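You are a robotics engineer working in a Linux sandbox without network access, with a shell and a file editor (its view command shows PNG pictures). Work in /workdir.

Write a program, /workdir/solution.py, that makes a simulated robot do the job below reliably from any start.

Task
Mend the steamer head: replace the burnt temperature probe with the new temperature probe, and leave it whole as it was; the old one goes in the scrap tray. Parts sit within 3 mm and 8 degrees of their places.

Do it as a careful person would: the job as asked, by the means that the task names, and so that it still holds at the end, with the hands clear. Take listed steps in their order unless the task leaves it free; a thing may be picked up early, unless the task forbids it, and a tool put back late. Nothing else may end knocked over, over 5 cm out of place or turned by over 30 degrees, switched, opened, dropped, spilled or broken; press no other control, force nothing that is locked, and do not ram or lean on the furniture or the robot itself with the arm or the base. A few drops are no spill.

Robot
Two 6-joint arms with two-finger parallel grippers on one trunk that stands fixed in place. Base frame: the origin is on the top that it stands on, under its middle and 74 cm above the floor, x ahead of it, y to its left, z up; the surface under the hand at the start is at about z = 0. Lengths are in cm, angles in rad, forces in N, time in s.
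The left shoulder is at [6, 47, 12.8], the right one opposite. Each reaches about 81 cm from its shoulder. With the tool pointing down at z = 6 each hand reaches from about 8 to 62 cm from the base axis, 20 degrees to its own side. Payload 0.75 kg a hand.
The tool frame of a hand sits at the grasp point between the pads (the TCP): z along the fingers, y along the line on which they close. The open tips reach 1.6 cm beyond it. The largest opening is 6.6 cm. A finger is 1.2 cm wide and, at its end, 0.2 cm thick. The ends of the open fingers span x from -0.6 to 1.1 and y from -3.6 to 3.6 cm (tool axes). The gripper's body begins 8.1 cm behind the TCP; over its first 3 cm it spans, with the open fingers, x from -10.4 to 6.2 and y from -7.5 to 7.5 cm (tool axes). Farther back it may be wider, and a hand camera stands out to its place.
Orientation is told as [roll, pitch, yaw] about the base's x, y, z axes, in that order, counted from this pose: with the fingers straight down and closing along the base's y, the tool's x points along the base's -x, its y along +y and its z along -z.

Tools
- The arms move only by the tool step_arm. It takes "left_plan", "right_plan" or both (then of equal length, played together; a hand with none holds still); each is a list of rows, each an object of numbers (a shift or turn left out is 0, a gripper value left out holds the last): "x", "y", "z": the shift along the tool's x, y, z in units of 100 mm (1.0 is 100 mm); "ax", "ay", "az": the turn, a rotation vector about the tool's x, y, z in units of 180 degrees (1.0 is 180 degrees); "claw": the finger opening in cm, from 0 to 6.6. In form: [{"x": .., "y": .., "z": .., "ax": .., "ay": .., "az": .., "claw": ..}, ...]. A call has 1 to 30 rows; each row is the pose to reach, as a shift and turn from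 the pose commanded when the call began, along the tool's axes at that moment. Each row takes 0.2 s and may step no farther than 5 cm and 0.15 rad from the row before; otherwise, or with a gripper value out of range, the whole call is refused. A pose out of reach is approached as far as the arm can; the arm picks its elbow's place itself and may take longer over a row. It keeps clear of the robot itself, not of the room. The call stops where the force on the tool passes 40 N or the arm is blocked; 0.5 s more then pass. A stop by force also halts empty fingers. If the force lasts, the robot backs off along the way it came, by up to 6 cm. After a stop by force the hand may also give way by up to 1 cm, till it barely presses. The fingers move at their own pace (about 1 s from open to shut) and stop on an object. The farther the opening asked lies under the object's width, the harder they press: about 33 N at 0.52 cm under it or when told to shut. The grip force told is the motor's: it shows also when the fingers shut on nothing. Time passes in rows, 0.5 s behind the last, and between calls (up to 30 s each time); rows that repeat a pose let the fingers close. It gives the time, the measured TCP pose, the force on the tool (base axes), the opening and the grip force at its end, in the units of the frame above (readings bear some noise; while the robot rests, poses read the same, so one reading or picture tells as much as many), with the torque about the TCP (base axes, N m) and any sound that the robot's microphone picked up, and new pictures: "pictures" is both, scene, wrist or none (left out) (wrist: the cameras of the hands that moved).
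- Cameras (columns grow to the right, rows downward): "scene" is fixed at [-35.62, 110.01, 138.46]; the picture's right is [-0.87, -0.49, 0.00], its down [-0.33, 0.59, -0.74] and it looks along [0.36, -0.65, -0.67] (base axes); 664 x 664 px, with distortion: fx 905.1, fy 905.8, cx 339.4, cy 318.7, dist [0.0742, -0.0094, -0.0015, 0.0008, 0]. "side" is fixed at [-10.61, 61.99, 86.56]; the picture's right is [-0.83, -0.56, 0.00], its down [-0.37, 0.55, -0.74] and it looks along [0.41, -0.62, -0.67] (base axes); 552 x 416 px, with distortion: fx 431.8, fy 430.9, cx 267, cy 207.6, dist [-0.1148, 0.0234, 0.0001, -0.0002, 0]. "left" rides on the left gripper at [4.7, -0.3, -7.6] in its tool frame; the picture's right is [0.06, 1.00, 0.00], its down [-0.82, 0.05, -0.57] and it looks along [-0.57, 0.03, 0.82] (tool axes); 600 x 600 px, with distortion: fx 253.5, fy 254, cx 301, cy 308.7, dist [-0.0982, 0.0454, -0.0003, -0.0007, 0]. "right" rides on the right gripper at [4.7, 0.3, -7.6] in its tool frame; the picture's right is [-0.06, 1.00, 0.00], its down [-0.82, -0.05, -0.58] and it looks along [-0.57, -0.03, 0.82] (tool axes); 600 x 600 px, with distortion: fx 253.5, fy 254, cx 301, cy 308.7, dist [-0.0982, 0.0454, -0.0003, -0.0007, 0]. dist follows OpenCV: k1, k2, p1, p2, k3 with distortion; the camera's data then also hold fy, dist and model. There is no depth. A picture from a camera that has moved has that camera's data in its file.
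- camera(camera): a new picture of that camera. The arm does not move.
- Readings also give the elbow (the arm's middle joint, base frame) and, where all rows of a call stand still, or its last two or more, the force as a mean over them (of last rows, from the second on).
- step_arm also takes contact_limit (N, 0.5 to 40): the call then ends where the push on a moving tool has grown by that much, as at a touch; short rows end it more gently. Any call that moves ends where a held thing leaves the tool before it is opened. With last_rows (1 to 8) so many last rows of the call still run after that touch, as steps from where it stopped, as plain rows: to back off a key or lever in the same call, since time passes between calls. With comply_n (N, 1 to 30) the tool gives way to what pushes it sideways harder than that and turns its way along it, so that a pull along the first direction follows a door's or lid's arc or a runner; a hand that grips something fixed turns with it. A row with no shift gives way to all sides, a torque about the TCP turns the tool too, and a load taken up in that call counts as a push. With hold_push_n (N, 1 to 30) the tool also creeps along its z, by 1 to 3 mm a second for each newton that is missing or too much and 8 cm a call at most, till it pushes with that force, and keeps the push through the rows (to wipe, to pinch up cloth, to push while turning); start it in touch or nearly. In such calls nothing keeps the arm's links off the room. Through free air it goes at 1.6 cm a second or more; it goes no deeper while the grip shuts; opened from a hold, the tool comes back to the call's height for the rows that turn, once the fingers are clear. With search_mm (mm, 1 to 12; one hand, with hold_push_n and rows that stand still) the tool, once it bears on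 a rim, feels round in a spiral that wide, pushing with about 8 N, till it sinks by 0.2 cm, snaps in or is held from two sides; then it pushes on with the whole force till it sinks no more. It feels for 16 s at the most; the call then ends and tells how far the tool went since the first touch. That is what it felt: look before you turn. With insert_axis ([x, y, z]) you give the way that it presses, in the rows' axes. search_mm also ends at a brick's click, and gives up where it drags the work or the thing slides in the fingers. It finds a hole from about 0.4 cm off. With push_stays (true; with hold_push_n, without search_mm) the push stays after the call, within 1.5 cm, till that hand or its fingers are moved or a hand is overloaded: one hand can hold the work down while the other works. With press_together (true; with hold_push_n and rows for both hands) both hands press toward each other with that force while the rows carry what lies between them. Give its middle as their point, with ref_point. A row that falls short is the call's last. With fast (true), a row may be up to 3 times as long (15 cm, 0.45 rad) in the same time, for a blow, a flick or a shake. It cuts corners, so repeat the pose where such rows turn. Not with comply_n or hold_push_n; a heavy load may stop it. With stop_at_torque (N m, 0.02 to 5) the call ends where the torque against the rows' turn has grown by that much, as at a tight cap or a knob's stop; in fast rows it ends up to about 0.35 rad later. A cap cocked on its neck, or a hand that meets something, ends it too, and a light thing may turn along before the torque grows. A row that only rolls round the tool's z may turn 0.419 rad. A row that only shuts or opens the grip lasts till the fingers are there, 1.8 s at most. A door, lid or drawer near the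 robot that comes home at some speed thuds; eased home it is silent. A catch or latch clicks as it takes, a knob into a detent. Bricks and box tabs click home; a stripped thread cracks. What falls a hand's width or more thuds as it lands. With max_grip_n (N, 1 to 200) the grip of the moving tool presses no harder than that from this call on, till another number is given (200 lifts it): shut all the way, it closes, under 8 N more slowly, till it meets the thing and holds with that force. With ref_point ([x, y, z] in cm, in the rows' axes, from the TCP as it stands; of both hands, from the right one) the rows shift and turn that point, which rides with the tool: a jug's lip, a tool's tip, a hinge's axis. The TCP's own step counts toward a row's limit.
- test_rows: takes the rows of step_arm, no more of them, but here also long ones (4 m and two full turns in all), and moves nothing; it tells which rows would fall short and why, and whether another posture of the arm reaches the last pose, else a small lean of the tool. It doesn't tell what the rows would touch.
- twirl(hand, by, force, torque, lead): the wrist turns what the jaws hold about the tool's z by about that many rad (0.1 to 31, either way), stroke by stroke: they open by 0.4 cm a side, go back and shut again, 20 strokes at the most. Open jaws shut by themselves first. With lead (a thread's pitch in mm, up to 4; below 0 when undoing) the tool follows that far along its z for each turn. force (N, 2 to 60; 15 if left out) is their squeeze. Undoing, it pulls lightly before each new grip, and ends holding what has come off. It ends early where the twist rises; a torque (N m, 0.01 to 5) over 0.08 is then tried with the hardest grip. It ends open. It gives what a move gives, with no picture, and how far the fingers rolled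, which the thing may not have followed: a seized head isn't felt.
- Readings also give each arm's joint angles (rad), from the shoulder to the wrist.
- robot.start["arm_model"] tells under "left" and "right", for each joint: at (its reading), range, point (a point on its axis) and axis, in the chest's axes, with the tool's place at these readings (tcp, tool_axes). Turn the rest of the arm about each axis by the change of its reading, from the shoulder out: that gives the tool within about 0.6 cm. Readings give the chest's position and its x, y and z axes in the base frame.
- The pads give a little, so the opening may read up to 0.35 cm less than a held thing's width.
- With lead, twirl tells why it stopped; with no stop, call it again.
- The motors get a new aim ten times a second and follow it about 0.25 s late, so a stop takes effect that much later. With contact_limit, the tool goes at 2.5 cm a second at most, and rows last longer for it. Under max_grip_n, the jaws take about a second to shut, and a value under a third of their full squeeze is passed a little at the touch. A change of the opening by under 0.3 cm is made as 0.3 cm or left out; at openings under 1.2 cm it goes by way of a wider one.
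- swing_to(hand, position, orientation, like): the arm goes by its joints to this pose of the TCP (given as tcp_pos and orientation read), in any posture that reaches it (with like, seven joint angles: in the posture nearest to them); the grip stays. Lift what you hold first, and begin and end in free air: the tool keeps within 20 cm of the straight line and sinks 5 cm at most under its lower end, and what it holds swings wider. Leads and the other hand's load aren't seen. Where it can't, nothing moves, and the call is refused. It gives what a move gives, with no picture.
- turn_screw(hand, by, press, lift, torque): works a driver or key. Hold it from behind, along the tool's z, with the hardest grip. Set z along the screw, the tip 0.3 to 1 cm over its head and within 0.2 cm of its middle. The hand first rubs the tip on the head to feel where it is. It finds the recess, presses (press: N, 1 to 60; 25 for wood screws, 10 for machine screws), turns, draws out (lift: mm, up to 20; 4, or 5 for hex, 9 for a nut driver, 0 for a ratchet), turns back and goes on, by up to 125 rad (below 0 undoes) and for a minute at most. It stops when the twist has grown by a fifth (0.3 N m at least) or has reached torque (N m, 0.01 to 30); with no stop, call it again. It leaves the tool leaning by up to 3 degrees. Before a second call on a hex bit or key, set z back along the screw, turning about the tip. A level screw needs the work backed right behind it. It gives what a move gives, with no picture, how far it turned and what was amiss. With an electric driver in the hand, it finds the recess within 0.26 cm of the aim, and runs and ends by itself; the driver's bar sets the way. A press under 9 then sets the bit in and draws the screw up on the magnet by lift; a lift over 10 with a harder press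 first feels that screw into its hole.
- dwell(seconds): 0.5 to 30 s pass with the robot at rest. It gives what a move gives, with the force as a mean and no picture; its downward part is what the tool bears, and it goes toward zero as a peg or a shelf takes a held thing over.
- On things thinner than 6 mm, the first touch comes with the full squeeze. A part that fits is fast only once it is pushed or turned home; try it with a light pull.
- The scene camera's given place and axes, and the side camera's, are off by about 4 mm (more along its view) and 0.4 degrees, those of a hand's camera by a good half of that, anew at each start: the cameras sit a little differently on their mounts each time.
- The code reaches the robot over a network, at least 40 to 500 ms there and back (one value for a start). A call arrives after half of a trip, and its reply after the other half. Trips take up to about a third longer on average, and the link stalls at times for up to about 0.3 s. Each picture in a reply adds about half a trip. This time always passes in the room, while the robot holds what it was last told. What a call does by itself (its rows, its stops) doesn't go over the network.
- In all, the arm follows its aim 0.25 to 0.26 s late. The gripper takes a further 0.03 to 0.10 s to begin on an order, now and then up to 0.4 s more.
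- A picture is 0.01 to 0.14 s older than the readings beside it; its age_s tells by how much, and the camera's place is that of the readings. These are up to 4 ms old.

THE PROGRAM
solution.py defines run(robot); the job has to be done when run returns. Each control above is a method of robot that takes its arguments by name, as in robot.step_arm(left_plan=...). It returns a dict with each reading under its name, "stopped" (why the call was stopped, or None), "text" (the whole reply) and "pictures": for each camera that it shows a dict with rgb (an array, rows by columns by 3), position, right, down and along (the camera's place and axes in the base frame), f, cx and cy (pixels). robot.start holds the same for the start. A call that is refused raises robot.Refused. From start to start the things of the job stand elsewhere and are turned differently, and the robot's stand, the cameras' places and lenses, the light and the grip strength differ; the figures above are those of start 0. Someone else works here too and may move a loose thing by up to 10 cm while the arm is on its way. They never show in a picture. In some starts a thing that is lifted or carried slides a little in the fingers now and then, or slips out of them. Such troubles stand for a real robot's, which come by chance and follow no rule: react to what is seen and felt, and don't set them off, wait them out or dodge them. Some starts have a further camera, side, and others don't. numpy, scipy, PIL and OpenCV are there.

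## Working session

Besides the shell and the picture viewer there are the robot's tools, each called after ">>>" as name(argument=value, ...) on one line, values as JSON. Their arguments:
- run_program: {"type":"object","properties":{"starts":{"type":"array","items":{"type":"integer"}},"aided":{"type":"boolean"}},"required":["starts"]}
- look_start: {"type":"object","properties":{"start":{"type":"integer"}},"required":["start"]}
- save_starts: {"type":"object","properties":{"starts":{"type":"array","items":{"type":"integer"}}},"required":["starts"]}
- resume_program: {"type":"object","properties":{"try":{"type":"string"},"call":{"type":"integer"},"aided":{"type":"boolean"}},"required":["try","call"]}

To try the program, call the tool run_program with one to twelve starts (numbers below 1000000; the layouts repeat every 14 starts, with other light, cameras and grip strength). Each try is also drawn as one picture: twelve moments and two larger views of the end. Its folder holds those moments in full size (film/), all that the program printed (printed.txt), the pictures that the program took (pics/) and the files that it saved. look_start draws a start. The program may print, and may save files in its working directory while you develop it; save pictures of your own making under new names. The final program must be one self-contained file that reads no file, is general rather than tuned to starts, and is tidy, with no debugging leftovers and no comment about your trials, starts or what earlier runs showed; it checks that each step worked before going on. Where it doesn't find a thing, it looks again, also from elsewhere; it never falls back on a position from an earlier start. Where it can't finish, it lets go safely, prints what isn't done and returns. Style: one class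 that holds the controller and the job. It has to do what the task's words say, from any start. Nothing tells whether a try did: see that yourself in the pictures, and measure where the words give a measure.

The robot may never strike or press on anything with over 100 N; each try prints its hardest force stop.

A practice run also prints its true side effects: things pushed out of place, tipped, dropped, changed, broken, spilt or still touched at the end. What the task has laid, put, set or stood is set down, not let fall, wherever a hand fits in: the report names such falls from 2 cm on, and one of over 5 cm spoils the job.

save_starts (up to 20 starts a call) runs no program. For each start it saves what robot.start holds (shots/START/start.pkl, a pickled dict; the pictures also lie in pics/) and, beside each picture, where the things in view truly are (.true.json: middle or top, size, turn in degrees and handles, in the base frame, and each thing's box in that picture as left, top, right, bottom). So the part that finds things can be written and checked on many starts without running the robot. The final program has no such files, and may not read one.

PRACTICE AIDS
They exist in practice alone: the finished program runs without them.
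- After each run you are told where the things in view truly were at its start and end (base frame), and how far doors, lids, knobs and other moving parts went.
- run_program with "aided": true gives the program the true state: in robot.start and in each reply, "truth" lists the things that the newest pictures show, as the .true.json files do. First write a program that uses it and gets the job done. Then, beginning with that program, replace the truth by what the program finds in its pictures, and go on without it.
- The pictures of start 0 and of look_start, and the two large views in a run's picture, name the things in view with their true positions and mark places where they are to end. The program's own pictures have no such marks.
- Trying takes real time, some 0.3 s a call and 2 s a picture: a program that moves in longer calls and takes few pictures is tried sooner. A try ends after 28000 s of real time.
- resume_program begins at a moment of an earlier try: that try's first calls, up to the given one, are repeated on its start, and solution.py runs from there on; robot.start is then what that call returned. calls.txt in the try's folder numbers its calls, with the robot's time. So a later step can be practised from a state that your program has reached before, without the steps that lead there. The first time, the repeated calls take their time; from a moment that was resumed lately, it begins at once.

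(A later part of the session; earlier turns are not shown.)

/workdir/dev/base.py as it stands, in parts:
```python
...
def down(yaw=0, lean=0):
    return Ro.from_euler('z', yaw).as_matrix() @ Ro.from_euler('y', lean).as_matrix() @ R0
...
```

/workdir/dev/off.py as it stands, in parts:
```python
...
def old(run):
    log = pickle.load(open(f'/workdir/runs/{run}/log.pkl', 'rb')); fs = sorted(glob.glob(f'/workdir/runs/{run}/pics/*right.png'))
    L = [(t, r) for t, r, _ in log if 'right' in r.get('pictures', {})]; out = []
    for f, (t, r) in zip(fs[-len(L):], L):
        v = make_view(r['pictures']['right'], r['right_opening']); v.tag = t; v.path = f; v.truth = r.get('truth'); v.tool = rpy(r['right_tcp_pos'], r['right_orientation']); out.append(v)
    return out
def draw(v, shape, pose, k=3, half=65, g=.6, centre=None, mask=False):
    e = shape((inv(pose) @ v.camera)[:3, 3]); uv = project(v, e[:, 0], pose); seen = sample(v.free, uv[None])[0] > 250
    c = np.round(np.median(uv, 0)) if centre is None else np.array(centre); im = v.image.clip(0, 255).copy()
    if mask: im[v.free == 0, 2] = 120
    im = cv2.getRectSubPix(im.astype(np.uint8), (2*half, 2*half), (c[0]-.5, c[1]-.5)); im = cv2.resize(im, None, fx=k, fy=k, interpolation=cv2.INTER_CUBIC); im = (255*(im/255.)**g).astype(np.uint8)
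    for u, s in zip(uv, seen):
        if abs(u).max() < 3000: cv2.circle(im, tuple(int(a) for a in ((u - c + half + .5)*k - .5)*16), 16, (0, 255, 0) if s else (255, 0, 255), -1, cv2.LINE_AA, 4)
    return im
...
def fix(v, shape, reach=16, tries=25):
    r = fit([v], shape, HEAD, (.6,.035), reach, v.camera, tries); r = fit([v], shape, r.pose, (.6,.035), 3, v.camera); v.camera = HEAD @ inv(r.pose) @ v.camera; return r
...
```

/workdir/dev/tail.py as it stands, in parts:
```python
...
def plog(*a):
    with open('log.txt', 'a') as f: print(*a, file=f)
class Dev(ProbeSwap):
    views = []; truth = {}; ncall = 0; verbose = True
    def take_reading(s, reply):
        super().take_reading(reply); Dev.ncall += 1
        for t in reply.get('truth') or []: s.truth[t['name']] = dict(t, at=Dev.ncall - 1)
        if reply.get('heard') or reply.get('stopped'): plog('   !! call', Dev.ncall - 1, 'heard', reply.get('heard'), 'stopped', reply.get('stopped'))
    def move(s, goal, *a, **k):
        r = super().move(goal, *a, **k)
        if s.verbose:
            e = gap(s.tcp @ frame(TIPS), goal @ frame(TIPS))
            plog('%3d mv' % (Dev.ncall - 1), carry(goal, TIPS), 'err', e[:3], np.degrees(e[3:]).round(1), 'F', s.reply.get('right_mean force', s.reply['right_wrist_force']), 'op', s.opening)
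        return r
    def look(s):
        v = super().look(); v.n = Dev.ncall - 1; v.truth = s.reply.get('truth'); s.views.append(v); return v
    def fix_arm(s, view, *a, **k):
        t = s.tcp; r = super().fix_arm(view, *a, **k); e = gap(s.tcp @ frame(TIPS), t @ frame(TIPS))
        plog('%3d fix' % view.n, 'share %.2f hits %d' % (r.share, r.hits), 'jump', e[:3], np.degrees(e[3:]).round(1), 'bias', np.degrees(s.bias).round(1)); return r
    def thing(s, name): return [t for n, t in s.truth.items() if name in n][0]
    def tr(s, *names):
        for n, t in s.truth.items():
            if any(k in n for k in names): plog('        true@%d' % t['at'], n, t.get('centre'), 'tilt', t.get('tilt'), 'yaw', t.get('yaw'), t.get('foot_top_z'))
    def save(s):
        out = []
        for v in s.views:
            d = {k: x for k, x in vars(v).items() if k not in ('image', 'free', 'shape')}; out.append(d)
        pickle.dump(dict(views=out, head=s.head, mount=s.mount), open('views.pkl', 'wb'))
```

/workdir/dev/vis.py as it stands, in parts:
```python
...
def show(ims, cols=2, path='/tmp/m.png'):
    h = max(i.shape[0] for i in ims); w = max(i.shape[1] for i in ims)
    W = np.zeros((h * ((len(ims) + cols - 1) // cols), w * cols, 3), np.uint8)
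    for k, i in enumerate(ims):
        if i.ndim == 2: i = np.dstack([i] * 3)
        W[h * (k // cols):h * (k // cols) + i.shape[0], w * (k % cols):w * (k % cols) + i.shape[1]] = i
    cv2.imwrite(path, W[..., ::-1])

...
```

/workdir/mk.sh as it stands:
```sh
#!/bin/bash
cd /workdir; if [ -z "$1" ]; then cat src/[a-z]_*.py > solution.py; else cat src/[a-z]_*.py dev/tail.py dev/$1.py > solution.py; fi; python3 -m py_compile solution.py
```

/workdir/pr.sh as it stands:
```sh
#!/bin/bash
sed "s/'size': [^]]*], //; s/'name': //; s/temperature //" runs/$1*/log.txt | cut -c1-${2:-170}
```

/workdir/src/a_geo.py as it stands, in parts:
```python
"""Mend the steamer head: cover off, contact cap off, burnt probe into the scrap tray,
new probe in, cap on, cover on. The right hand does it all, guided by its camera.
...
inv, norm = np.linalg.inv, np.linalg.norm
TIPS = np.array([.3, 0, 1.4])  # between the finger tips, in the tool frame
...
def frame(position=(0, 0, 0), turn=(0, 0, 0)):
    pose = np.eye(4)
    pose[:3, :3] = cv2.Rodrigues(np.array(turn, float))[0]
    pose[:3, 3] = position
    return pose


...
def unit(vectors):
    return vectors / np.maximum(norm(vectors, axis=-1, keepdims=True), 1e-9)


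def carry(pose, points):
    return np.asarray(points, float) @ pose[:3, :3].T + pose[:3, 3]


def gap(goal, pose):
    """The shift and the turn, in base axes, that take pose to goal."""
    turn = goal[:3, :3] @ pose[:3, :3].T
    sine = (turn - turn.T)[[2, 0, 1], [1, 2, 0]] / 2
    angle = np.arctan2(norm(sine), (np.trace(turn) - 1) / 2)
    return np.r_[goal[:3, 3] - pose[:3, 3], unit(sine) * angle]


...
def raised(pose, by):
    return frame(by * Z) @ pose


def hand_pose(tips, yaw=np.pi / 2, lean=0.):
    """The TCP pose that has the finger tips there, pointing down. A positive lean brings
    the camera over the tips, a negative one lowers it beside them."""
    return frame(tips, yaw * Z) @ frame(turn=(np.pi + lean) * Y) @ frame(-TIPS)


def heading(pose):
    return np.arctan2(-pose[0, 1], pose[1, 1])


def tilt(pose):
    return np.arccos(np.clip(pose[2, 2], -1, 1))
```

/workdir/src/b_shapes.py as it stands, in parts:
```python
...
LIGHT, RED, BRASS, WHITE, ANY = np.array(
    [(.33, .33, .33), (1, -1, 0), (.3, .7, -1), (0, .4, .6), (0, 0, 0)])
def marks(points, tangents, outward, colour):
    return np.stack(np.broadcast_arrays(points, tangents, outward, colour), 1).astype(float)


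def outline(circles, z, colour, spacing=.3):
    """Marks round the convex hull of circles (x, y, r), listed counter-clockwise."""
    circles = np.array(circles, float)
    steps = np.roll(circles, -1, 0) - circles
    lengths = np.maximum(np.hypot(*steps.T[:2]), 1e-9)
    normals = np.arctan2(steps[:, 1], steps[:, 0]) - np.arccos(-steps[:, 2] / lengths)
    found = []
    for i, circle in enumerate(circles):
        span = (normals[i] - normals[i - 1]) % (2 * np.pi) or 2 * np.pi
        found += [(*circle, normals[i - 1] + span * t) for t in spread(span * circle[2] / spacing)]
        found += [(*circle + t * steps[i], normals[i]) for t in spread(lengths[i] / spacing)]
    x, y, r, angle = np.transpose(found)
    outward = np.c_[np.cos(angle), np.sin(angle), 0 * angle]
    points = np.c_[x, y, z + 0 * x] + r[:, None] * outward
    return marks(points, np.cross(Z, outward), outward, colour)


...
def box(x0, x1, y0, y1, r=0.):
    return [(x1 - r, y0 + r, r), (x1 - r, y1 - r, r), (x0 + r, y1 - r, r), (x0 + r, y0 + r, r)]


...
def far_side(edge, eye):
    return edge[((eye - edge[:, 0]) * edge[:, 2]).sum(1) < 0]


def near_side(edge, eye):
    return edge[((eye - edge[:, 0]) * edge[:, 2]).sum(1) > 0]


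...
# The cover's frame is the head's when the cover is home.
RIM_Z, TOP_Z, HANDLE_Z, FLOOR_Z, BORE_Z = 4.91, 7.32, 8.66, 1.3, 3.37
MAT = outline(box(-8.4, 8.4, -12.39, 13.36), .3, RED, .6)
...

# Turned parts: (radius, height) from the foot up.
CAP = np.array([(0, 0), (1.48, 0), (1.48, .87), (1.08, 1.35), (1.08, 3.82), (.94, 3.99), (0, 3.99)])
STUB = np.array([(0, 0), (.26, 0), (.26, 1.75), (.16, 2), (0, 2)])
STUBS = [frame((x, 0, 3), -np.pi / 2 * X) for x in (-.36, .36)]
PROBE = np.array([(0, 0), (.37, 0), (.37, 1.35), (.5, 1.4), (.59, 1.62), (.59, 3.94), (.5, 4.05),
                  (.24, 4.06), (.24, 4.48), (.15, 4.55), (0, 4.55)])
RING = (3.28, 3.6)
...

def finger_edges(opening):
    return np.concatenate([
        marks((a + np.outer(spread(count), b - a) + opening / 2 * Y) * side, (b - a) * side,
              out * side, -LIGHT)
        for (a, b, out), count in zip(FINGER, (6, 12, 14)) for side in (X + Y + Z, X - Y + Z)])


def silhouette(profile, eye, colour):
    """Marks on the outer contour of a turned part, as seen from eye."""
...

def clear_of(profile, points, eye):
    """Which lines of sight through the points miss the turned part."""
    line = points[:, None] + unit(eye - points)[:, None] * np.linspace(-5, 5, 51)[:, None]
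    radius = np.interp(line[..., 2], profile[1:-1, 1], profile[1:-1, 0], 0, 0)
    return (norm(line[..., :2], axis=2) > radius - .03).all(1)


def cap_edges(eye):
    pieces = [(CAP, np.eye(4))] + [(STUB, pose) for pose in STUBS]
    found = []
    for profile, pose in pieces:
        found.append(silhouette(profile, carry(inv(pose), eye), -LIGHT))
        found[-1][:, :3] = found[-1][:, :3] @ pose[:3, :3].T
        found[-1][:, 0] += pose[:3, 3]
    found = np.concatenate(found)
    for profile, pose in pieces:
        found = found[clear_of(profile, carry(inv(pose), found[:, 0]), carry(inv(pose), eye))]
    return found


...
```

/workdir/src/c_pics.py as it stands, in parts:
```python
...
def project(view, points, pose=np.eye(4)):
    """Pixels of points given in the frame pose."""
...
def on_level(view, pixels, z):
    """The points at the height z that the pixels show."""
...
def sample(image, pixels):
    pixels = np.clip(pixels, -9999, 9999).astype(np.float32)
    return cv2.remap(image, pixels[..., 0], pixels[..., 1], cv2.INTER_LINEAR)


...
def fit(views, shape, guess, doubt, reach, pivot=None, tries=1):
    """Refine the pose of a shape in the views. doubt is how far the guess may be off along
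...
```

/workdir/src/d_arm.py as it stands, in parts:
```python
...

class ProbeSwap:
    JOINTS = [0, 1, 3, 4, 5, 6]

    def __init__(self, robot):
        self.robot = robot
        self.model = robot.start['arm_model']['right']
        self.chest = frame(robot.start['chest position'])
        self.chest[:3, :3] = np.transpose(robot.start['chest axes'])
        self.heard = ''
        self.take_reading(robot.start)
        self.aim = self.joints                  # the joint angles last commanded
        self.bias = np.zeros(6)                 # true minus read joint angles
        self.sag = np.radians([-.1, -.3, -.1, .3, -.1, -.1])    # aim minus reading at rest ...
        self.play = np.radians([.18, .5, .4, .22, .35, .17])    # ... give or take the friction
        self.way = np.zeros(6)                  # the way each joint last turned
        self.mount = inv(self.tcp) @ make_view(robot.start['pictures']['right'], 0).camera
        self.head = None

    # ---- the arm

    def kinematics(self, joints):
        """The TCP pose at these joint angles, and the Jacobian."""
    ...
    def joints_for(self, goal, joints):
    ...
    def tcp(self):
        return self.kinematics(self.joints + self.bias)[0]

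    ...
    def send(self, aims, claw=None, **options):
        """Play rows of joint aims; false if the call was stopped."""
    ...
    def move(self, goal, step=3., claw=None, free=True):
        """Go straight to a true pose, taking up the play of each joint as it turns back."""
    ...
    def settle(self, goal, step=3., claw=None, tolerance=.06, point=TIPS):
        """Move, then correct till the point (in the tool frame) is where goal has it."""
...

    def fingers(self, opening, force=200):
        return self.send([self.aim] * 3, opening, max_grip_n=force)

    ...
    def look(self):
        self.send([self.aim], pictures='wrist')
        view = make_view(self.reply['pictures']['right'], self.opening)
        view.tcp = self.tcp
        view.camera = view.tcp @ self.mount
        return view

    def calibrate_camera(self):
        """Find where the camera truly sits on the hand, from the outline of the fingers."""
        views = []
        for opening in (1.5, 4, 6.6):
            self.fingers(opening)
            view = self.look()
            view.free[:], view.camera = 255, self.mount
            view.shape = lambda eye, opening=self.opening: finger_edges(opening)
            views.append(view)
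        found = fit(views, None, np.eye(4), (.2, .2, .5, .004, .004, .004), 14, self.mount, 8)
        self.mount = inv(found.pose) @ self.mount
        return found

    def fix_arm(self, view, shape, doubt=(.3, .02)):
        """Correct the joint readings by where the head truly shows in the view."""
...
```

View /tmp/m.png

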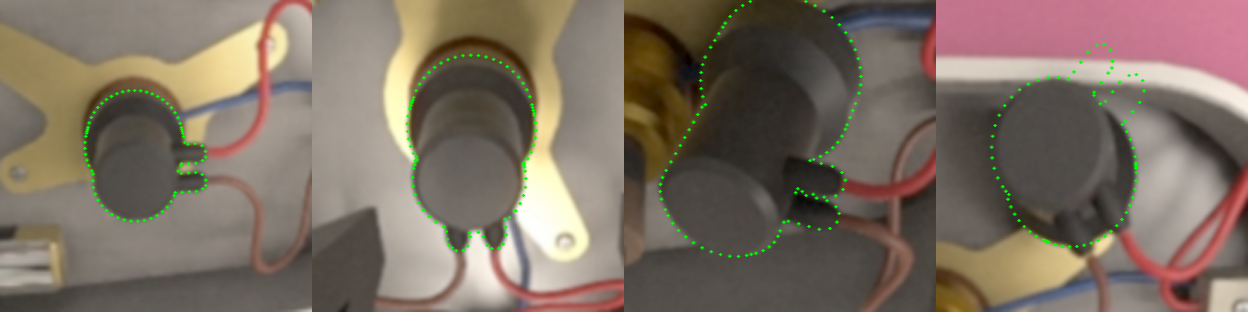

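```bash
cd /workdir && python3 - <<'E'
s=open('src/b_shapes.py').read()
s=s.replace('''STUB = np.array([(0, 0), (.26, 0), (.26, 1.75), (.16, 2), (0, 2)])
STUBS = [frame((x, 0, 3), -np.pi / 2 * X) for x in (-.36, .36)]
''','''STUB = np.array([(0, 0), (.25, 0), (.25, 1.72), (.14, 1.88), (0, 1.88)])
WIRE = np.array([(0, 1.9), (.14, 1.9), (.14, 2.6), (0, 2.6)])
STUBS = [frame((x, 0, 2.99), -np.pi / 2 * X) for x in (-.39, .39)]
''')
s=s.replace('''    pieces = [(CAP, np.eye(4))] + [(STUB, pose) for pose in STUBS]
    found = []
    for profile, pose in pieces:
        found.append(silhouette(profile, carry(inv(pose), eye), -LIGHT))
        found[-1][:, :3] = found[-1][:, :3] @ pose[:3, :3].T
        found[-1][:, 0] += pose[:3, 3]
    found = np.concatenate(found)
    for profile, pose in pieces:
        found = found[clear_of(profile, carry(inv(pose), found[:, 0]), carry(inv(pose), eye))]
    return found
''','''    stubs, wires = [], []
    for pose in STUBS:
        local = carry(inv(pose), eye)
        stubs.append(placed(silhouette(STUB, local, -LIGHT), pose))
        wire = silhouette(WIRE, local, RED)
        wires.append(placed(wire[wire[:, 1, 2] != 0], pose))
    found = np.concatenate([silhouette(CAP, eye, -LIGHT)] + stubs)
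    for profile, pose in [(CAP, np.eye(4))] + [(STUB, pose) for pose in STUBS]:
        found = found[clear_of(profile, carry(inv(pose), found[:, 0]), carry(inv(pose), eye))]
    wires = np.concatenate(wires)
    return np.concatenate([found, wires[clear_of(CAP, wires[:, 0], eye, behind=0)]])
''')
s=s.replace('''def clear_of(profile, points, eye):
    """Which lines of sight through the points miss the turned part."""
    line = points[:, None] + unit(eye - points)[:, None] * np.linspace(-5, 5, 51)[:, None]
''','''def clear_of(profile, points, eye, behind=5):
    """Which lines of sight to the points, and that far behind them, miss the turned part."""
    line = points[:, None] + unit(eye - points)[:, None] * np.arange(-behind, 5, .2)[:, None]
''')
s=s.replace('''def outline(circles''','''def placed(edge, pose):
    return marks(carry(pose, edge[:, 0]), edge[:, 1] @ pose[:3, :3].T, edge[:, 2] @ pose[:3, :3].T,
                 edge[:, 3])


def outline(circles''',1)
s=s.replace('''# Turned parts''','''TRAY_Z, TRAY_FLOOR_Z = 2.2, .4
TRAY_RIM, TRAY_FOOT = (outline(box(-5.5, 5.5, -4.25, 4.25, 1.), z, RED - LIGHT, .5) for z in (TRAY_Z, 0))

# Turned parts''')
s=s.replace('''def finger_edges''','''def tray_edges(eye):
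    return np.concatenate([far_side(TRAY_RIM, eye), near_side(TRAY_FOOT, eye)])


def finger_edges''')
open('src/b_shapes.py','w').write(s)
s=open('src/c_pics.py').read()
s+='''def patches(view, mask, z):
    """The patches of a mask as rectangles at the height z: the pose of each, with y along
    its longer side, its length and its width."""
    mask = (mask & (view.free > 0)).astype(np.uint8)
    for contour in cv2.findContours(mask, cv2.RETR_EXTERNAL, cv2.CHAIN_APPROX_NONE)[0]:
        if len(contour) > 5:
            points = on_level(view, contour, z)[:, :2].astype(np.float32)
            (x, y), sides, angle = cv2.minAreaRect(points)
            yaw = np.radians(angle - 90 * (sides[0] > sides[1]))
            yield frame((x, y, 0), yaw * Z), max(sides), min(sides)


def reddish(view, low, high):
    """Where green is between these shares of red; pink is left out."""
    red, green, blue = np.moveaxis(view.image, 2, 0)
    return ((green > low * red) & (green < high * red) & (red - green > 18)
            & (blue < green + .1 * red))


def cover_guesses(view, height):
    """Poses of the cover at each orange patch that is as large as its handle."""
    for pose, length, width in patches(view, reddish(view, .3, .66), height + HANDLE_Z - .4):
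        if 4 < length < 9 and 1 < width < 3.5:
            yield raised(pose, height)
            yield raised(pose, height) @ frame(turn=np.pi * Z)


def tray_guesses(view):
    for pose, length, width in patches(view, reddish(view, 0, .42), TRAY_Z / 2):
        if 6 < length < 17 and 3.5 < width < 13:
            yield pose
            yield pose @ frame(turn=np.pi / 2 * Z)


def new_probe_guesses(view):
    """Poses of a standing probe at each red patch that is as large as its ring."""
    for pose, length, width in patches(view, reddish(view, 0, .7), np.mean(RING)):
        if .6 < length < 2 and width < 1:
            yield frame(pose[:3, 3] + .4 * unit((pose[:3, 3] - view.camera[:3, 3]) * [1, 1, 0]))


'''
open('src/c_pics.py','w').write(s)
E
cd dev && cat > t5.py <<'E'
from off import *
ims=[]
for run in ('002_start1','006_start2','006_start3','006_start4','006_start5'):
    L=old(run); v=L[0]
    rs=[fit([v],closed_head_edges,g,(.4,.035),12,v.camera,8) for g in cover_guesses(v,0)]; print(run,'head',[(r.pose[:3,3],round(r.share,2),int(r.hits)) for r in rs])
    fix(v,closed_head_edges)
    rs=[fit([v],tray_edges,g,(1.5,1.5,.1,.01,.01,.3),16,tries=12) for g in tray_guesses(v)]; print('  tray',[(r.pose[:3,3],np.degrees(heading(r.pose)).round(),round(r.share,2),int(r.hits)) for r in rs],[(t['centre'],t['yaw']) for t in v.truth if 'tray' in t['name']])
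    if rs: ims.append(draw(v,tray_edges,max(rs,key=lambda r:r.hits).pose,1.6,100,1))
    rs=[fit([v],new_probe_edges,g,(.3,.3,.1,.01,.01,.001),5,tries=5) for g in new_probe_guesses(v)]; print('  probe',[(r.pose[:3,3],round(r.share,2),int(r.hits)) for r in rs],[(t['centre']) for t in v.truth if 'new' in t['name']])
show(ims,5)
E
python3 t5.py | sed 's/np.float64//g; s/array//g'
```

```text
002_start1 head [(([ 67.91, -23.56,   0.29]), (0.28), 98), (([ 69.44, -23.79,   0.34]), (0.22), 82), (([ 31.41, -20.85,   0.87]), (0.86), 332), (([ 31.3 , -20.93,  -0.17]), (0.28), 104)]
  tray [(([ 29.3 , -42.18,  -0.11]), (4.0), (0.6), 38), (([ 28.11, -43.58,  -0.09]), (94.0), (0.74), 40)] [([28.1, -43.3, 1.1], -86.0)]
  probe [(([54.74, -5.59, -0.03]), (0.32), 13), (([34.82, -3.21, -0.  ]), (0.66), 56)] [[34.8, -3.2, 2.4]]
006_start2 head [(([ 61.4 , -40.97,   1.36]), (0.25), 43), (([ 61.59, -41.94,   2.07]), (0.19), 47), (([ 32.04, -22.63,   0.17]), (0.86), 323), (([ 32.08, -21.97,   0.3 ]), (0.28), 106)]
  tray [(([ 23.33, -40.7 ,   0.  ]), (7.0), (0.85), 37), (([ 24.87, -42.93,   0.  ]), (97.0), (0.85), 34)] [([24.7, -41.6, 1.1], -83.0)]
  probe [(([ 83.99, -38.36,   0.07]), (0.49), 46), (([ 54.05, -12.46,   0.02]), (0.4), 36), (([ 38.65, -11.82,   0.01]), (0.21), 12)] [[21.2, -1.0, 2.4]]
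006_start3 head [(([ 70.39, -46.13,   0.32]), (0.35), 64), (([ 71.38, -45.23,  -0.17]), (0.26), 77), (([ 45.47, -16.52,  -0.67]), (0.16), 51), (([ 45.05, -16.73,  -0.42]), (0.14), 45), (([ 31.8 , -22.02,   0.04]), (0.85), 318), (([ 31.8 , -21.38,   0.2 ]), (0.29), 109)]
  tray [(([ 22.51, -40.85,  -0.08]), (-12.0), (0.76), 35), (([ 23.48, -42.38,  -0.08]), (77.0), (0.82), 35)] [([23.5, -42.1, 1.1], -102.0)]
  probe [(([ 54.46, -17.56,  -0.01]), (0.42), 37), (([ 35.71, -40.47,  -0.  ]), (0.5), 22), (([34.13, -8.85,  0.  ]), (0.22), 17), (([34.41, -4.25, -0.04]), (0.29), 25), (([30.21, -9.08,  0.02]), (0.24), 17), (([ 25.01, -24.24,   0.  ]), (0.27), 13), (([ 24.84, -18.5 ,  -0.  ]), (0.25), 11)] [[25.8, 10.0, 2.4]]
006_start4 head [(([ 62.87, -25.29,  -0.17]), (0.26), 92), (([ 63.91, -26.24,   1.29]), (0.23), 86), (([ 29.88, -21.22,   0.86]), (0.86), 337), (([ 29.86, -21.09,   0.69]), (0.26), 97)]
  tray [(([ 55.04, -32.1 ,  -0.03]), (84.0), (0.56), 31), (([ 53.67, -30.66,   0.  ]), (172.0), (0.44), 28), (([ 25.85, -46.14,   0.01]), (37.0), (0.6), 21), (([ 26.37, -44.76,  -0.02]), (126.0), (0.64), 25)] [([26.5, -44.4, 1.1], -53.0)]
  probe [(([66.27, -4.94,  0.06]), (0.44), 43), (([ 54.27, -24.17,   0.  ]), (0.28), 24), (([41.28,  6.61,  0.02]), (0.68), 61), (([31.09, -0.72, -0.02]), (0.22), 18)] [[41.2, 6.6, 2.4]]
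006_start5 head [(([ 65.97, -25.33,   0.23]), (0.25), 89), (([ 67.35, -25.72,   0.3 ]), (0.22), 82), (([ 31.7 , -21.33,   0.8 ]), (0.86), 329), (([ 31.67, -20.84,   0.44]), (0.26), 97)]
  tray [(([ 23.99, -42.12,   0.03]), (24.0), (0.92), 37), (([ 25.63, -42.76,  -0.  ]), (114.0), (0.75), 32)] [([25.8, -42.5, 1.1], -66.0)]
  probe [(([104.05,   8.97,  -0.01]), (0.36), 33), (([ 89.56, -15.71,   0.06]), (0.49), 46), (([51.39, -6.56, -0.03]), (0.29), 11), (([32.77, -3.75,  0.04]), (0.25), 21)] [[18.4, 5.9, 2.4]]
```

View /tmp/m.png

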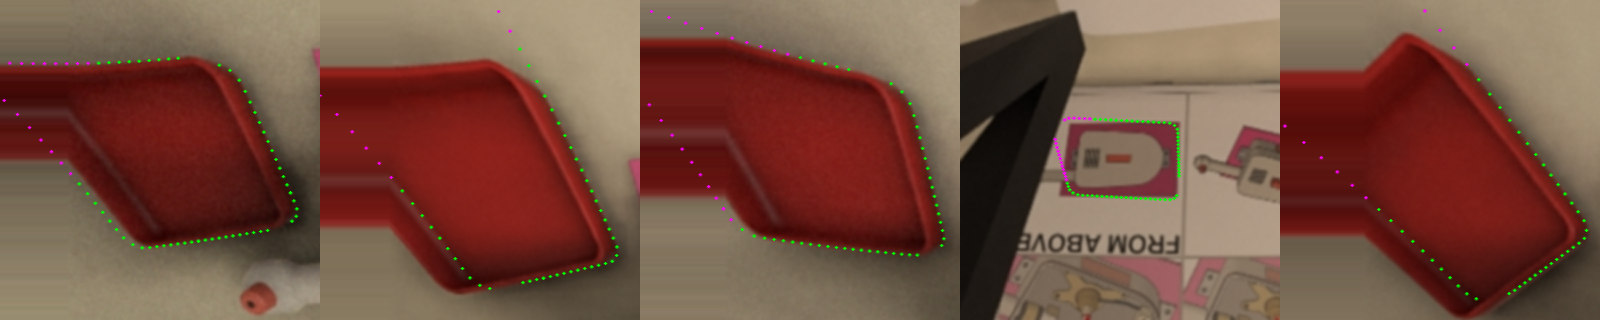

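```bash
cd /workdir && python3 - <<'E'
s=open('src/c_pics.py').read()
s=s.replace('''    its longer side, its length and its width."""''','''    its longer side, its length, its width, and the share of it that the patch fills."""''')
s=s.replace("yield frame((x, y, 0), yaw * Z), max(sides), min(sides)","fill = cv2.contourArea(points) / max(np.prod(sides), 1e-6)\n            yield frame((x, y, 0), yaw * Z), max(sides), min(sides), fill")
s=s.replace("for pose, length, width in","for pose, length, width, _ in")
s=s.replace('''    for pose, length, width, _ in patches(view, reddish(view, 0, .42), TRAY_Z / 2):
        if 6 < length < 17 and 3.5 < width < 13:
            yield pose
            yield pose @ frame(turn=np.pi / 2 * Z)
''','''    """Poses of the tray at each solid patch of deep red that may be it or a part of it."""
    mask = reddish(view, 0, .42)
    for pose, length, width, fill in patches(view, mask, TRAY_Z / 2):
        middle = sample(mask.astype(np.float32), project(view, TRAY_INSIDE, pose)[None]).mean()
        if 6 < length < 17 and 3.5 < width < 13 and fill > .5 and middle > .6:
            yield pose
            yield pose @ frame(turn=np.pi / 2 * Z)
''')
s=s.replace("def cover_guesses(view, height):","def cover_guesses(view, height=-COVER_FOOT_Z):")
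s+='''def part(name, edges, guesses, doubt, share, width=0., grip=0.):
    """doubt is how far off a guess at its pose may be, share the least part of its edges that
    must show, width the opening of the fingers on it and grip the height of their tips."""
    return SimpleNamespace(**locals())


COVER = part('head cover', cover_edges, cover_guesses, (.4, .4, .2, .02, .02, .08), .55, 1.55, 7.65)
TRAY = part('scrap tray', tray_edges, tray_guesses, (1.2, 1.2, .1, .01, .01, .25), .55)
CONTACT_CAP = part('contact cap', cap_edges, None, (.3, .3, .3, .1, .1, .1), .4, 2.05, 2.3)
OLD_PROBE = part('burnt probe', burnt_probe_edges, None, (.1, .1, .1, .03, .03, .001), .4, 1.08, 2.6)
NEW_PROBE = part('new probe', new_probe_edges, new_probe_guesses, (.3, .3, .15, .01, .01, .001),
                 .5, 1.08, 2.6)


'''
open('src/c_pics.py','w').write(s)
s=open('src/b_shapes.py').read()
s=s.replace("RIM_Z, TOP_Z, HANDLE_Z, FLOOR_Z, BORE_Z = 4.91, 7.32, 8.66, 1.3, 3.37","FLOOR_Z, PROBE_SEAT_Z, CAP_SEAT_Z, BORE_Z = 1.3, 1.45, 2.6, 3.37\nCOVER_FOOT_Z, RIM_Z, TOP_Z, HANDLE_Z = 4.5, 4.91, 7.32, 8.66")
s=s.replace("\n# Turned parts","TRAY_INSIDE = outline([(0, 0, 1.5)], TRAY_FLOOR_Z, ANY)[:, 0]\n\n# Turned parts")
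open('src/b_shapes.py','w').write(s)
s=open('src/d_arm.py').read()
s=s.replace('''class ProbeSwap:
    JOINTS = [0, 1, 3, 4, 5, 6]
''','''class ProbeSwap:
    JOINTS = [0, 1, 3, 4, 5, 6]
    STIFFNESS = np.array([30, 30, 35, 10, 10, 5]) * 1e3  # N cm per rad
''')
s=s.replace("        self.head = None\n","        self.head = None\n        self.album = []\n        self.held = self.hold = None            # the part in the hand, and its pose there\n")
s=s.replace("        view.camera = view.tcp @ self.mount\n        return view","        view.camera = view.tcp @ self.mount\n        self.album.append(view)\n        return view")
s=s.replace('''            view = self.look()
            view.free[:], view.camera''','''            self.look()
            view = self.album.pop()
            view.free[:], view.camera''')
s=s.replace('''    def fingers(self''','''    def lower(self, goal, past):
        """Feel straight down towards goal and at most that far past it, till something bears
        the hand. Gives how far over goal that was."""
        height = self.tcp[2, 3] - goal[2, 3]
        while height > -past:
            height -= .3
            if not self.move(raised(goal, height), free=False):
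                break
            if self.tcp[2, 3] - goal[2, 3] > height + .4:
                break
        return self.tcp[2, 3] - goal[2, 3]

    def press(self, goal, force):
        """Push straight down with that force, keeping over goal; then ease off."""
        start = self.aim
        for part in (.4, .7, 1):
            here = raised(goal, self.tcp[2, 3] - goal[2, 3])
            joints = self.joints_for(here, self.joints + self.bias)
            torques = -part * force * self.kinematics(joints)[1][2]
            aim = joints - self.bias + self.sag + torques / self.STIFFNESS
            self.send([(self.aim + aim) / 2, aim, aim])
        self.relax()
        return self.tcp[2, 3] - goal[2, 3]

    def relax(self):
        aim = self.joints + self.sag
        self.send([(self.aim + aim) / 2, aim])

    def fingers(self''')
open('src/d_arm.py','w').write(s)
E
cat > src/e_job.py <<'E'
    # ---- finding things

    def sweep(self):
        """Views of the table, from nearby places first."""
        places = [np.array((x, y, 18)) for x in (22, 35) for y in range(-48, 13, 12)]
        while places:
            places.sort(key=lambda place: -norm(place - self.tcp[:3, 3]))
            self.travel(hand_pose(places.pop(), lean=-.25))
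            yield self.look()

    def spot(self, part, view):
        """The pose of a part in one view, or None."""
        fits = [fit([view], part.edges, guess, part.doubt, 10, tries=8)
                for guess in part.guesses(view) if norm(guess[:2, 3] - view.tcp[:2, 3]) < 35]
        fits = [found for found in fits if found.share > part.share and found.hits > 20]
        return max(fits, key=lambda found: found.hits * found.share).pose if fits else None

    def find(self, part, over):
        """Go by earlier views or else look around, and confirm from the pose over(hint)."""
        refuted = []
        for views in (self.album[::-1], self.sweep()):
            for view in views:
                hint = self.spot(part, view)
                if hint is None or any(norm(hint[:3, 3] - old[:3, 3]) < 2 for old in refuted):
                    continue
                self.travel(over(hint))
                pose = self.spot(part, self.look())
                if pose is not None:
                    return pose
                refuted.append(hint)
        raise Stuck(f'the {part.name} was not found')

    def find_head(self):
        self.travel(hand_pose((30, -25, 20), 0))
        self.calibrate_camera()
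        view = self.look()
        fits = [fit([view], closed_head_edges, guess, (.4, .035), 12, view.camera, 10)
                for guess in cover_guesses(view, 0)]
        found = max(fits, key=lambda found: found.hits * found.share)
        head = frame((*found.pose[:2, 3], 0), heading(found.pose) * Z)

        # Of the places on the table that the view allows, take that with the least joint errors.
        def errors(change):
            pose = head @ frame((*change[:2], 0), change[2] * Z) @ inv(found.pose) @ view.tcp
            return (self.joints_for(pose, self.joints) - self.joints) * [4, 3, 2, 1, 1, 1]

        slope = np.column_stack([errors(step) - errors(np.zeros(3)) for step in np.eye(3) * .01])
        change = -.01 * np.linalg.lstsq(slope, errors(np.zeros(3)), rcond=None)[0]
        self.head = head @ frame((*change[:2], 0), change[2] * Z)
        view.tcp = self.head @ inv(found.pose) @ view.tcp
        view.camera = view.tcp @ self.mount
        self.bias = self.joints_for(view.tcp, self.joints) - self.joints

    # ---- handling

    def travel(self, goal, height=11., claw=None):
        """Up to where the finger tips are at least at that height, across, and down."""
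        for pose in (self.tcp, goal):
            lacking = height - carry(pose, TIPS)[2]
            if lacking > .3:
                self.move(raised(pose, lacking))
        self.move(goal, claw=claw)

    def take(self, part, pose, head_edges=None, doubt=None):
        """Grip a part from above, along its axis, looking at it on the way."""
        views = []
        for back in (4.5, 2.3):
            goal = pose @ hand_pose((0, 0, part.grip + back))
            if views:
                self.settle(goal, tolerance=.15)
            else:
                self.travel(goal, claw=part.width + 2)
            views.append(self.look())
            if head_edges:
                self.fix_arm(views[-1], head_edges)
            if doubt is not None:
                pose = fit(views, part.edges, pose, doubt, 8, tries=8).pose
        self.settle(pose @ hand_pose(part.grip * Z), 1, tolerance=.1)
        self.fingers(0)
        if abs(self.opening - part.width) > .3:
            raise Stuck(f'the {part.name} was not gripped')
        self.held, self.hold = part, inv(self.tcp) @ pose

    def check_hold(self, head_edges=None):
        """Look how the part now sits in the fingers."""
        view = self.look()
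        if head_edges:
            self.fix_arm(view, head_edges)
        found = fit([view], self.held.edges, view.tcp @ self.hold, (.15, .05, .15, .02, .05, .02), 6,
                    view.tcp @ frame(TIPS - Z), 8)
        self.hold = inv(view.tcp) @ found.pose
        return found

    def holding_at(self, pose):
        """The TCP pose that brings the held part to pose."""
        return pose @ inv(self.hold)

    def pull(self, rise):
        """Draw the held part straight up off its seat."""
        start = self.tcp
        for height in np.arange(.4, 2.3, .3):
            self.move(raised(start, height), free=False)
            if self.tcp[2, 3] > start[2, 3] + .5:
                break
        else:
            raise Stuck(f'the {self.held.name} does not come off')
        self.move(raised(start, rise), 1)

    def release(self):
        self.relax()
        self.fingers(self.held.width + 1.6)
        self.held = None
        self.move(self.tcp @ frame(-3.5 * Z), 1)

    def set_down(self, pose):
        self.settle(self.holding_at(raised(pose, .8)), 1.5, tolerance=.15)
        self.lower(self.holding_at(pose), 1)
        self.release()

    def seat(self, pose, mouth, force, head_edges):
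        """Bring the held part over its seat, which it enters that high, and press it home."""
        self.settle(self.holding_at(raised(pose, mouth + .9)), 1.5, tolerance=.15)
        self.check_hold(head_edges)
        self.settle(self.holding_at(raised(pose, mouth + .3)), point=self.hold[:3, 3], tolerance=.08)
        self.lower(self.holding_at(pose), .6)
        return self.press(self.holding_at(pose), force)

    # ---- the steps

    def remove_cover(self):
        self.take(COVER, self.head, closed_head_edges)
        self.check_hold()
        self.pull(3)
        place = self.head @ frame((-16.6, 0, -COVER_FOOT_Z))
        self.move(self.holding_at(raised(place, COVER_FOOT_Z + 3)), 2)
        self.check_hold()
        self.set_down(place)

    def remove_cap(self):
        self.take(CONTACT_CAP, raised(self.head, CAP_SEAT_Z), open_head_edges)
        self.pull(4.2)
        self.check_hold(open_head_edges)
        place = self.head @ frame((0, 4.3, FLOOR_Z))
        self.move(self.holding_at(raised(place, 5.5)), 1)
        self.set_down(place)

    def scrap_old_probe(self):
        tray = self.find(TRAY, lambda pose: hand_pose(pose[:3, 3] + (0, 3, 14)))
        self.take(OLD_PROBE, raised(self.head, PROBE_SEAT_Z), open_head_edges)
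        self.pull(4.8)
        place = frame(tray[:3, 3] + TRAY_FLOOR_Z * Z)
        self.move(self.holding_at(raised(place, 5.8)), 2)
        self.set_down(place)

    def fit_new_probe(self):
        pose = self.find(NEW_PROBE, lambda pose: hand_pose(pose[:3, 3] + (0, -1, 11), lean=-.3))
        self.take(NEW_PROBE, frame(pose[:3, 3]), doubt=NEW_PROBE.doubt)
        self.move(raised(self.tcp, 7.5), 2)
        self.check_hold()
        self.move(self.holding_at(raised(self.head, 7.5)), 2)
        self.seat(raised(self.head, PROBE_SEAT_Z), BORE_Z - PROBE_SEAT_Z, 8, open_head_edges)
        self.release()

    def refit_cap(self):
        views = []
        for yaw, lean in ((0, -.3), (np.pi / 4, 0)):
            self.travel(self.head @ hand_pose((0, 3, 9), yaw, lean), 9, 6.6)
            views.append(self.look())
            self.fix_arm(views[-1], open_head_edges)
        guess = self.head @ frame((0, 3.8, FLOOR_Z + .5), .4 * X)
        pose = fit(views, cap_edges, guess, (.5, .5, .2, .15, .15, .15), 12, tries=30).pose
        self.take(CONTACT_CAP, pose, open_head_edges, (.1, .1, .05, .02, .02, .02))
        self.move(raised(self.tcp, 1.5), 1)
        self.move(self.holding_at(self.head @ frame((0, 4, 6.9))), 1)
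        self.check_hold(open_head_edges)
        self.move(self.holding_at(raised(self.head, 6.9)), 1)
        self.seat(raised(self.head, CAP_SEAT_Z), 3.5, 25, open_head_edges)
        self.release()

    def refit_cover(self):
        self.travel(self.head @ hand_pose((0, 0, 11)))
        self.fix_arm(self.look(), open_head_edges)
        pose = self.find(COVER, lambda pose: pose @ hand_pose((0, 0, 15)))
        self.take(COVER, pose, doubt=(.2, .2, .15, .01, .01, .02))
        self.move(raised(self.tcp, COVER_FOOT_Z + 3), 2)
        self.check_hold()
        self.move(self.holding_at(raised(self.head, 3)), 2)
        self.seat(self.head, .5, 25, None)
        self.release()

    def run(self):
        for step in (self.find_head, self.remove_cover, self.remove_cap, self.scrap_old_probe,
                     self.fit_new_probe, self.refit_cap, self.refit_cover):
            step()
        self.move(raised(self.tcp, 10))


class Stuck(Exception):
    pass


def run(robot):
    ProbeSwap(robot).run()
E
cat >> dev/tail.py <<'E'
    def report(s, tag):
        v = s.look(); s.album.pop(); plog('   <%s>' % tag); s.tr(*s.names)
        if s.held:
            T = s.tcp @ s.hold; c = {'head cover': (0, .3, 6.7), 'contact cap': (0, .2, 2)}.get(s.held.name, (0, 0, 2.3))
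            plog('        est    ', carry(frame((31.6, -21, 0)) @ inv(s.head) @ T, c), 'tilt %.1f' % np.degrees(tilt(T)), 'yaw %.1f' % np.degrees(heading(inv(s.head) @ T) - np.pi / 2))
    def check_hold(s, *a, **k):
        h = s.hold; r = super().check_hold(*a, **k); e = gap(s.hold, h)
        plog('%3d hold share %.2f hits %d' % (Dev.ncall - 1, r.share, r.hits), 'change', e[:3], np.degrees(e[3:]).round(1)); s.report('hold'); return r
    def lower(s, *a, **k):
        r = super().lower(*a, **k); plog('%3d lowered to %.2f' % (Dev.ncall - 1, r)); return r
    def press(s, *a, **k):
        r = super().press(*a, **k); plog('%3d pressed to %.2f' % (Dev.ncall - 1, r)); s.report('pressed'); return r
    def release(s, *a, **k):
        r = super().release(*a, **k); s.report('released'); return r
    def take(s, part, *a, **k):
        s.names = [part.name.split()[-1] if 'probe' not in part.name else part.name.split()[0]]; plog('==== take', part.name)
        r = super().take(part, *a, **k); plog('%3d taken' % (Dev.ncall - 1), s.opening); return r
E
cat > dev/y2.py <<'E'
def run(robot):
    s = Dev(robot); Dev.verbose = False
    try: s.run()
    finally: plog('head', s.head[:3, 3], np.degrees(heading(s.head))); s.save()
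E
./mk.sh y2
```

```text
(no output)
```

>>> run_program(starts=[2], aided=true)

```text
start 2: the program ran to its end; ended at 304 s after 226 calls; force stops 0; side effects: none; picture: runs/010_start2/film.png
truly, at the start (base frame, cm): new temperature probe middle [21.2, -1.0, 2.4], turned -82.0 degrees; head cover middle [31.6, -20.7, 6.7], turned -90.0 degrees; head scrap top [24.7, -41.6, 0.4], turned -83.0 degrees; machine base middle [35.1, 45.0, 2.3], turned -90.0 degrees; wiring chart middle [63.5, 45.0, 13.3], turned -90.0 degrees; red lead middle [36.9, 24.6, 0.3]; red plug middle [28.0, 26.6, 0.7], turned 90.0 degrees; scrap tray middle [24.7, -41.6, 1.1], turned -83.0 degrees; red plug middle [28.0, 22.4, 0.7], turned 90.0 degrees; steamer head leaflet middle [54.1, -29.1, 13.3], turned -102.0 degrees; green plug middle [28.0, 18.1, 0.7], turned 90.0 degrees; green lead middle [36.9, 16.0, 0.3]; green plug middle [28.0, 13.9, 0.7], turned 90.0 degrees
truly, at the end (base frame, cm): new temperature probe middle [31.6, -21.0, 3.8], turned -87.0 degrees; head cover middle [31.6, -20.7, 6.8], turned -90.0 degrees; burnt temperature probe middle [24.8, -41.4, 2.8], turned -90.0 degrees; head scrap top [24.8, -41.6, 0.4], turned -83.0 degrees; machine base middle [35.1, 45.0, 2.3], turned -90.0 degrees; wiring chart middle [63.5, 45.0, 13.3], turned -90.0 degrees; steamer head leaflet middle [54.1, -29.1, 13.3], turned -102.0 degrees; red lead middle [36.9, 24.6, 0.3]; red plug middle [28.0, 26.6, 0.7], turned 90.0 degrees; scrap tray middle [24.8, -41.6, 1.1], turned -83.0 degrees; probe holder middle [38.2, 2.8, 1.2], turned -55.0 degrees; red plug middle [28.0, 22.4, 0.7], turned 90.0 degrees; green plug middle [28.0, 18.1, 0.7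], turned 90.0 degrees; green lead middle [36.9, 16.0, 0.3]; green plug middle [28.0, 13.9, 0.7], turned 90.0 degrees
```

```bash
cd /workdir && ./pr.sh 010
```

```text
==== take head cover
 10 fix share 0.94 hits 265 jump [-0.05  0.05  0.07] [0.1 0.1 0.1] bias [-0.1  0.2  0.1  2.5 -1.9 -0.2]
 12 fix share 0.94 hits 260 jump [0.03 0.01 0.02] [ 0.1  0.1 -0. ] bias [-0.2  0.2  0.   2.6 -1.9 -0.3]
 17 taken 1.52
 18 hold share 0.93 hits 171 change [0.02 0.   0.02] [-0.  0.  0.]
   <hold>
        true@19 head cover [31.6, -20.7, 6.7] tilt 0 yaw -90.0 [4.5, 8.9]
        est     [ 31.6  -20.72   6.68] tilt 0.1 yaw -90.0
   !! call 20 heard pop stopped None
 24 hold share 0.92 hits 170 change [-0.   -0.01 -0.  ] [ 0.1 -0.   0. ]
   <hold>
        true@25 head cover [15.2, -20.3, 9.7] tilt 0 yaw -90.0 [7.5, 12.0]
        est     [ 15.18 -20.74   9.71] tilt 0.3 yaw -90.3
 30 lowered to -0.01
   <released>
        true@34 head cover [15.1, -20.1, 2.2] tilt 0 yaw -90.0 [0.0, 4.4]
==== take contact cap
 38 fix share 0.87 hits 175 jump [-0.01 -0.   -0.05] [-0.1  0.   0.1] bias [-0.2  0.3  0.1  2.6 -1.9 -0.3]
 40 fix share 0.87 hits 160 jump [-0.    0.02  0.01] [0.  0.1 0.1] bias [-0.2  0.3  0.   2.7 -1.9 -0.4]
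 46 taken 2.0
   !! call 47 heard pop stopped None
 50 fix share 0.81 hits 136 jump [ 0.04 -0.    0.01] [-0.2  0.1  0.1] bias [-0.2  0.5 -0.2  2.6 -1.6 -0.5]
 50 hold share 0.50 hits 33 change [-0.02  0.03  0.08] [-0.3 -1.5  0.2]
   <hold>
        true@51 contact cap [31.6, -20.8, 8.7] tilt 0 yaw -90.0 [6.7, 10.6]
        est     [ 31.65 -20.81   8.57] tilt 1.5 yaw -90.0
 58 lowered to -0.13
   <released>
        true@62 contact cap [31.9, -17.2, 3.7] tilt 20 yaw -90.0 [1.3, 6.2]
==== take burnt probe
 68 fix share 0.84 hits 148 jump [-0.01  0.01 -0.01] [ 0.1  0.1 -0.1] bias [-0.2  0.5 -0.2  2.7 -1.6 -0.5]
 71 fix share 0.86 hits 136 jump [-0.01  0.02  0.02] [ 0.  -0.1 -0. ] bias [-0.2  0.4 -0.2  2.7 -1.7 -0.4]
 73 taken 1.06
 82 lowered to 0.35
   <released>
        true@86 burnt probe [24.8, -41.4, 2.8] tilt 1 yaw -90.0 [0.4, 5.1]
==== take new probe
115 taken 1.06
117 hold share 0.91 hits 15 change [-0.03 -0.01 -0.01] [-0.4  0.7 -0. ]
   <hold>
        true@118 new probe [21.2, -1.0, 9.4] tilt 2 yaw -83.0 [7.1, 11.8]
        est     [20.7  -1.16  9.17] tilt 1.6 yaw -89.3
122 fix share 0.85 hits 115 jump [ 0.03 -0.01 -0.01] [0.  0.1 0. ] bias [-0.3  0.5 -0.2  2.8 -1.7 -0.6]
122 hold share 0.88 hits 15 change [ 0.02 -0.03  0.01] [ 0.2  0.3 -0. ]
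   <hold>
        true@123 new probe [31.6, -21.1, 6.6] tilt 1 yaw -84.0 [4.3, 9.0]
        est     [ 31.63 -21.     6.55] tilt 0.1 yaw -90.0
133 lowered to -0.07
137 pressed to -0.07
   <pressed>
        true@138 new probe [31.6, -21.0, 3.8] tilt 1 yaw -83.0 [1.4, 6.1]
        est     [ 31.64 -20.94   3.68] tilt 0.3 yaw -90.0
   <released>
        true@142 new probe [31.6, -21.0, 3.8] tilt 0 yaw -83.0 [1.4, 6.1]
145 fix share 0.90 hits 194 jump [ 0.21 -0.15  0.08] [-0.1 -0.4 -0.1] bias [-0.4  0.4 -0.2  2.3 -1.7 -0.4]
147 fix share 0.87 hits 220 jump [-0.09  0.1  -0.01] [0.3 0.1 0.1] bias [-0.4  0.3 -0.   2.6 -1.9 -0.5]
==== take contact cap
151 fix share 0.92 hits 152 jump [-0.13  0.13 -0.02] [ 0.2 -0.   0.1] bias [-0.2  0.3  0.1  2.8 -2.2 -0.6]
153 fix share 0.90 hits 129 jump [-0.03  0.09  0.01] [ 0.  -0.1  0.2] bias [-0.   0.3  0.1  2.7 -2.3 -0.6]
155 taken 2.0
158 fix share 0.88 hits 165 jump [ 0.13 -0.25  0.  ] [-0.2  0.1 -0.3] bias [-0.4  0.3  0.1  2.7 -2.  -0.6]
158 hold share 0.52 hits 34 change [ 0.05  0.04 -0.04] [-0.6 -1.2  0. ]
   <hold>
        true@159 contact cap [31.7, -17.0, 8.8] tilt 1 yaw -90.0 [6.8, 10.8]
        est     [ 31.67 -17.11   8.85] tilt 1.4 yaw -90.1
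162 fix share 0.81 hits 136 jump [-0.03  0.07 -0.02] [-0.2  0.2  0.1] bias [-0.3  0.5 -0.2  2.7 -1.6 -0.6]
162 hold share 0.68 hits 43 change [-0.01 -0.   -0.01] [ 0.1 -1.   0.3]
   <hold>
        true@163 contact cap [31.5, -20.6, 9.0] tilt 2 yaw -90.0 [7.0, 11.0]
        est     [ 31.52 -20.67   9.02] tilt 0.7 yaw -90.0
178 lowered to 0.08
   !! call 181 heard snap stopped None
182 pressed to -0.01
   <pressed>
        true@183 contact cap [31.6, -20.8, 4.6] tilt 0 yaw -90.0 [2.6, 6.6]
        est     [ 31.62 -20.94   4.59] tilt 0.3 yaw -90.2
   <released>
        true@187 contact cap [31.6, -20.8, 4.6] tilt 0 yaw -90.0 [2.6, 6.6]
190 fix share 0.86 hits 190 jump [-0.04 -0.01  0.  ] [ 0.1 -0.2 -0.2] bias [-0.2  0.3  0.   2.6 -1.9 -0.3]
==== take head cover
203 taken 1.52
205 hold share 0.93 hits 173 change [0.03 0.06 0.02] [-0.1 -0.   0.1]
   <hold>
        true@206 head cover [15.0, -20.3, 9.8] tilt 0 yaw -89.0 [7.6, 12.1]
        est     [ 14.97 -20.69   9.78] tilt 0.2 yaw -89.5
209 hold share 0.92 hits 173 change [-0.  0. -0.] [-0. -0.  0.]
   <hold>
        true@210 head cover [31.6, -20.6, 8.2] tilt 0 yaw -90.0 [5.9, 10.5]
        est     [ 31.61 -20.67   8.13] tilt 0.2 yaw -90.2
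216 lowered to 0.04
220 pressed to 0.05
   <pressed>
        true@221 head cover [31.6, -20.7, 6.8] tilt 0 yaw -90.0 [4.6, 9.0]
        est     [ 31.61 -20.71   6.76] tilt 0.2 yaw -90.0
   <released>
        true@225 head cover [31.6, -20.7, 6.8] tilt 0 yaw -90.0 [4.6, 9.0]
head [ 31.84 -20.65   0.  ] -0.7217026816042137
```

```bash
cd /workdir && python3 - <<'E'
s=open('src/d_arm.py').read()
a=s.index('    def press('); b=s.index('    def relax(')
s=s[:a]+'''    def press(self, goal, limit):
        """Push straight down over goal, ever harder, till something snaps or the force that
        is read nears the limit; then ease off. True if it snapped."""
        self.heard, force = '', 4
        while not self.heard and force < 1.4 * limit:
            force += 4
            joints = self.joints_for(raised(goal, self.tcp[2, 3] - goal[2, 3]), self.joints + self.bias)
            torques = -force * self.kinematics(joints)[1][2]
            aim = joints - self.bias + self.sag + torques / self.STIFFNESS
            if not self.send([aim] * 3) or norm(self.reply['right_wrist_force']) > limit:
                break
        self.relax()
        return 'snap' in self.heard

'''+s[b:]
open('src/d_arm.py','w').write(s)
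s=open('src/e_job.py').read()
s=s.replace("3.5, 25, open","3.5, 34, open").replace(".5, 25, None",".5, 34, None")
open('src/e_job.py','w').write(s)
s=open('dev/tail.py').read()
s=s.replace('''        r = super().press(*a, **k); plog('%3d pressed to %.2f' % (Dev.ncall - 1, r)); s.report''','''        s.forces = []; r = super().press(*a, **k); plog('%3d pressed' % (Dev.ncall - 1), r, gap(s.tcp, a[0])[:3], s.forces); s.report''')
s=s.replace("Dev.ncall += 1\n","Dev.ncall += 1; s.forces.append([round(f) for f in reply['right_wrist_force']])\n").replace("ncall = 0;","ncall = 0; forces = [];")
open('dev/tail.py','w').write(s)
E
./mk.sh y2; python3 -c "
import cv2; i=cv2.imread('/workdir/runs/010_start2/film.png'); print(i.shape); cv2.imwrite('/tmp/m.png',cv2.resize(i,None,fx=.7,fy=.7,interpolation=cv2.INTER_AREA))"
```

```text
(1000, 1280, 3)
```

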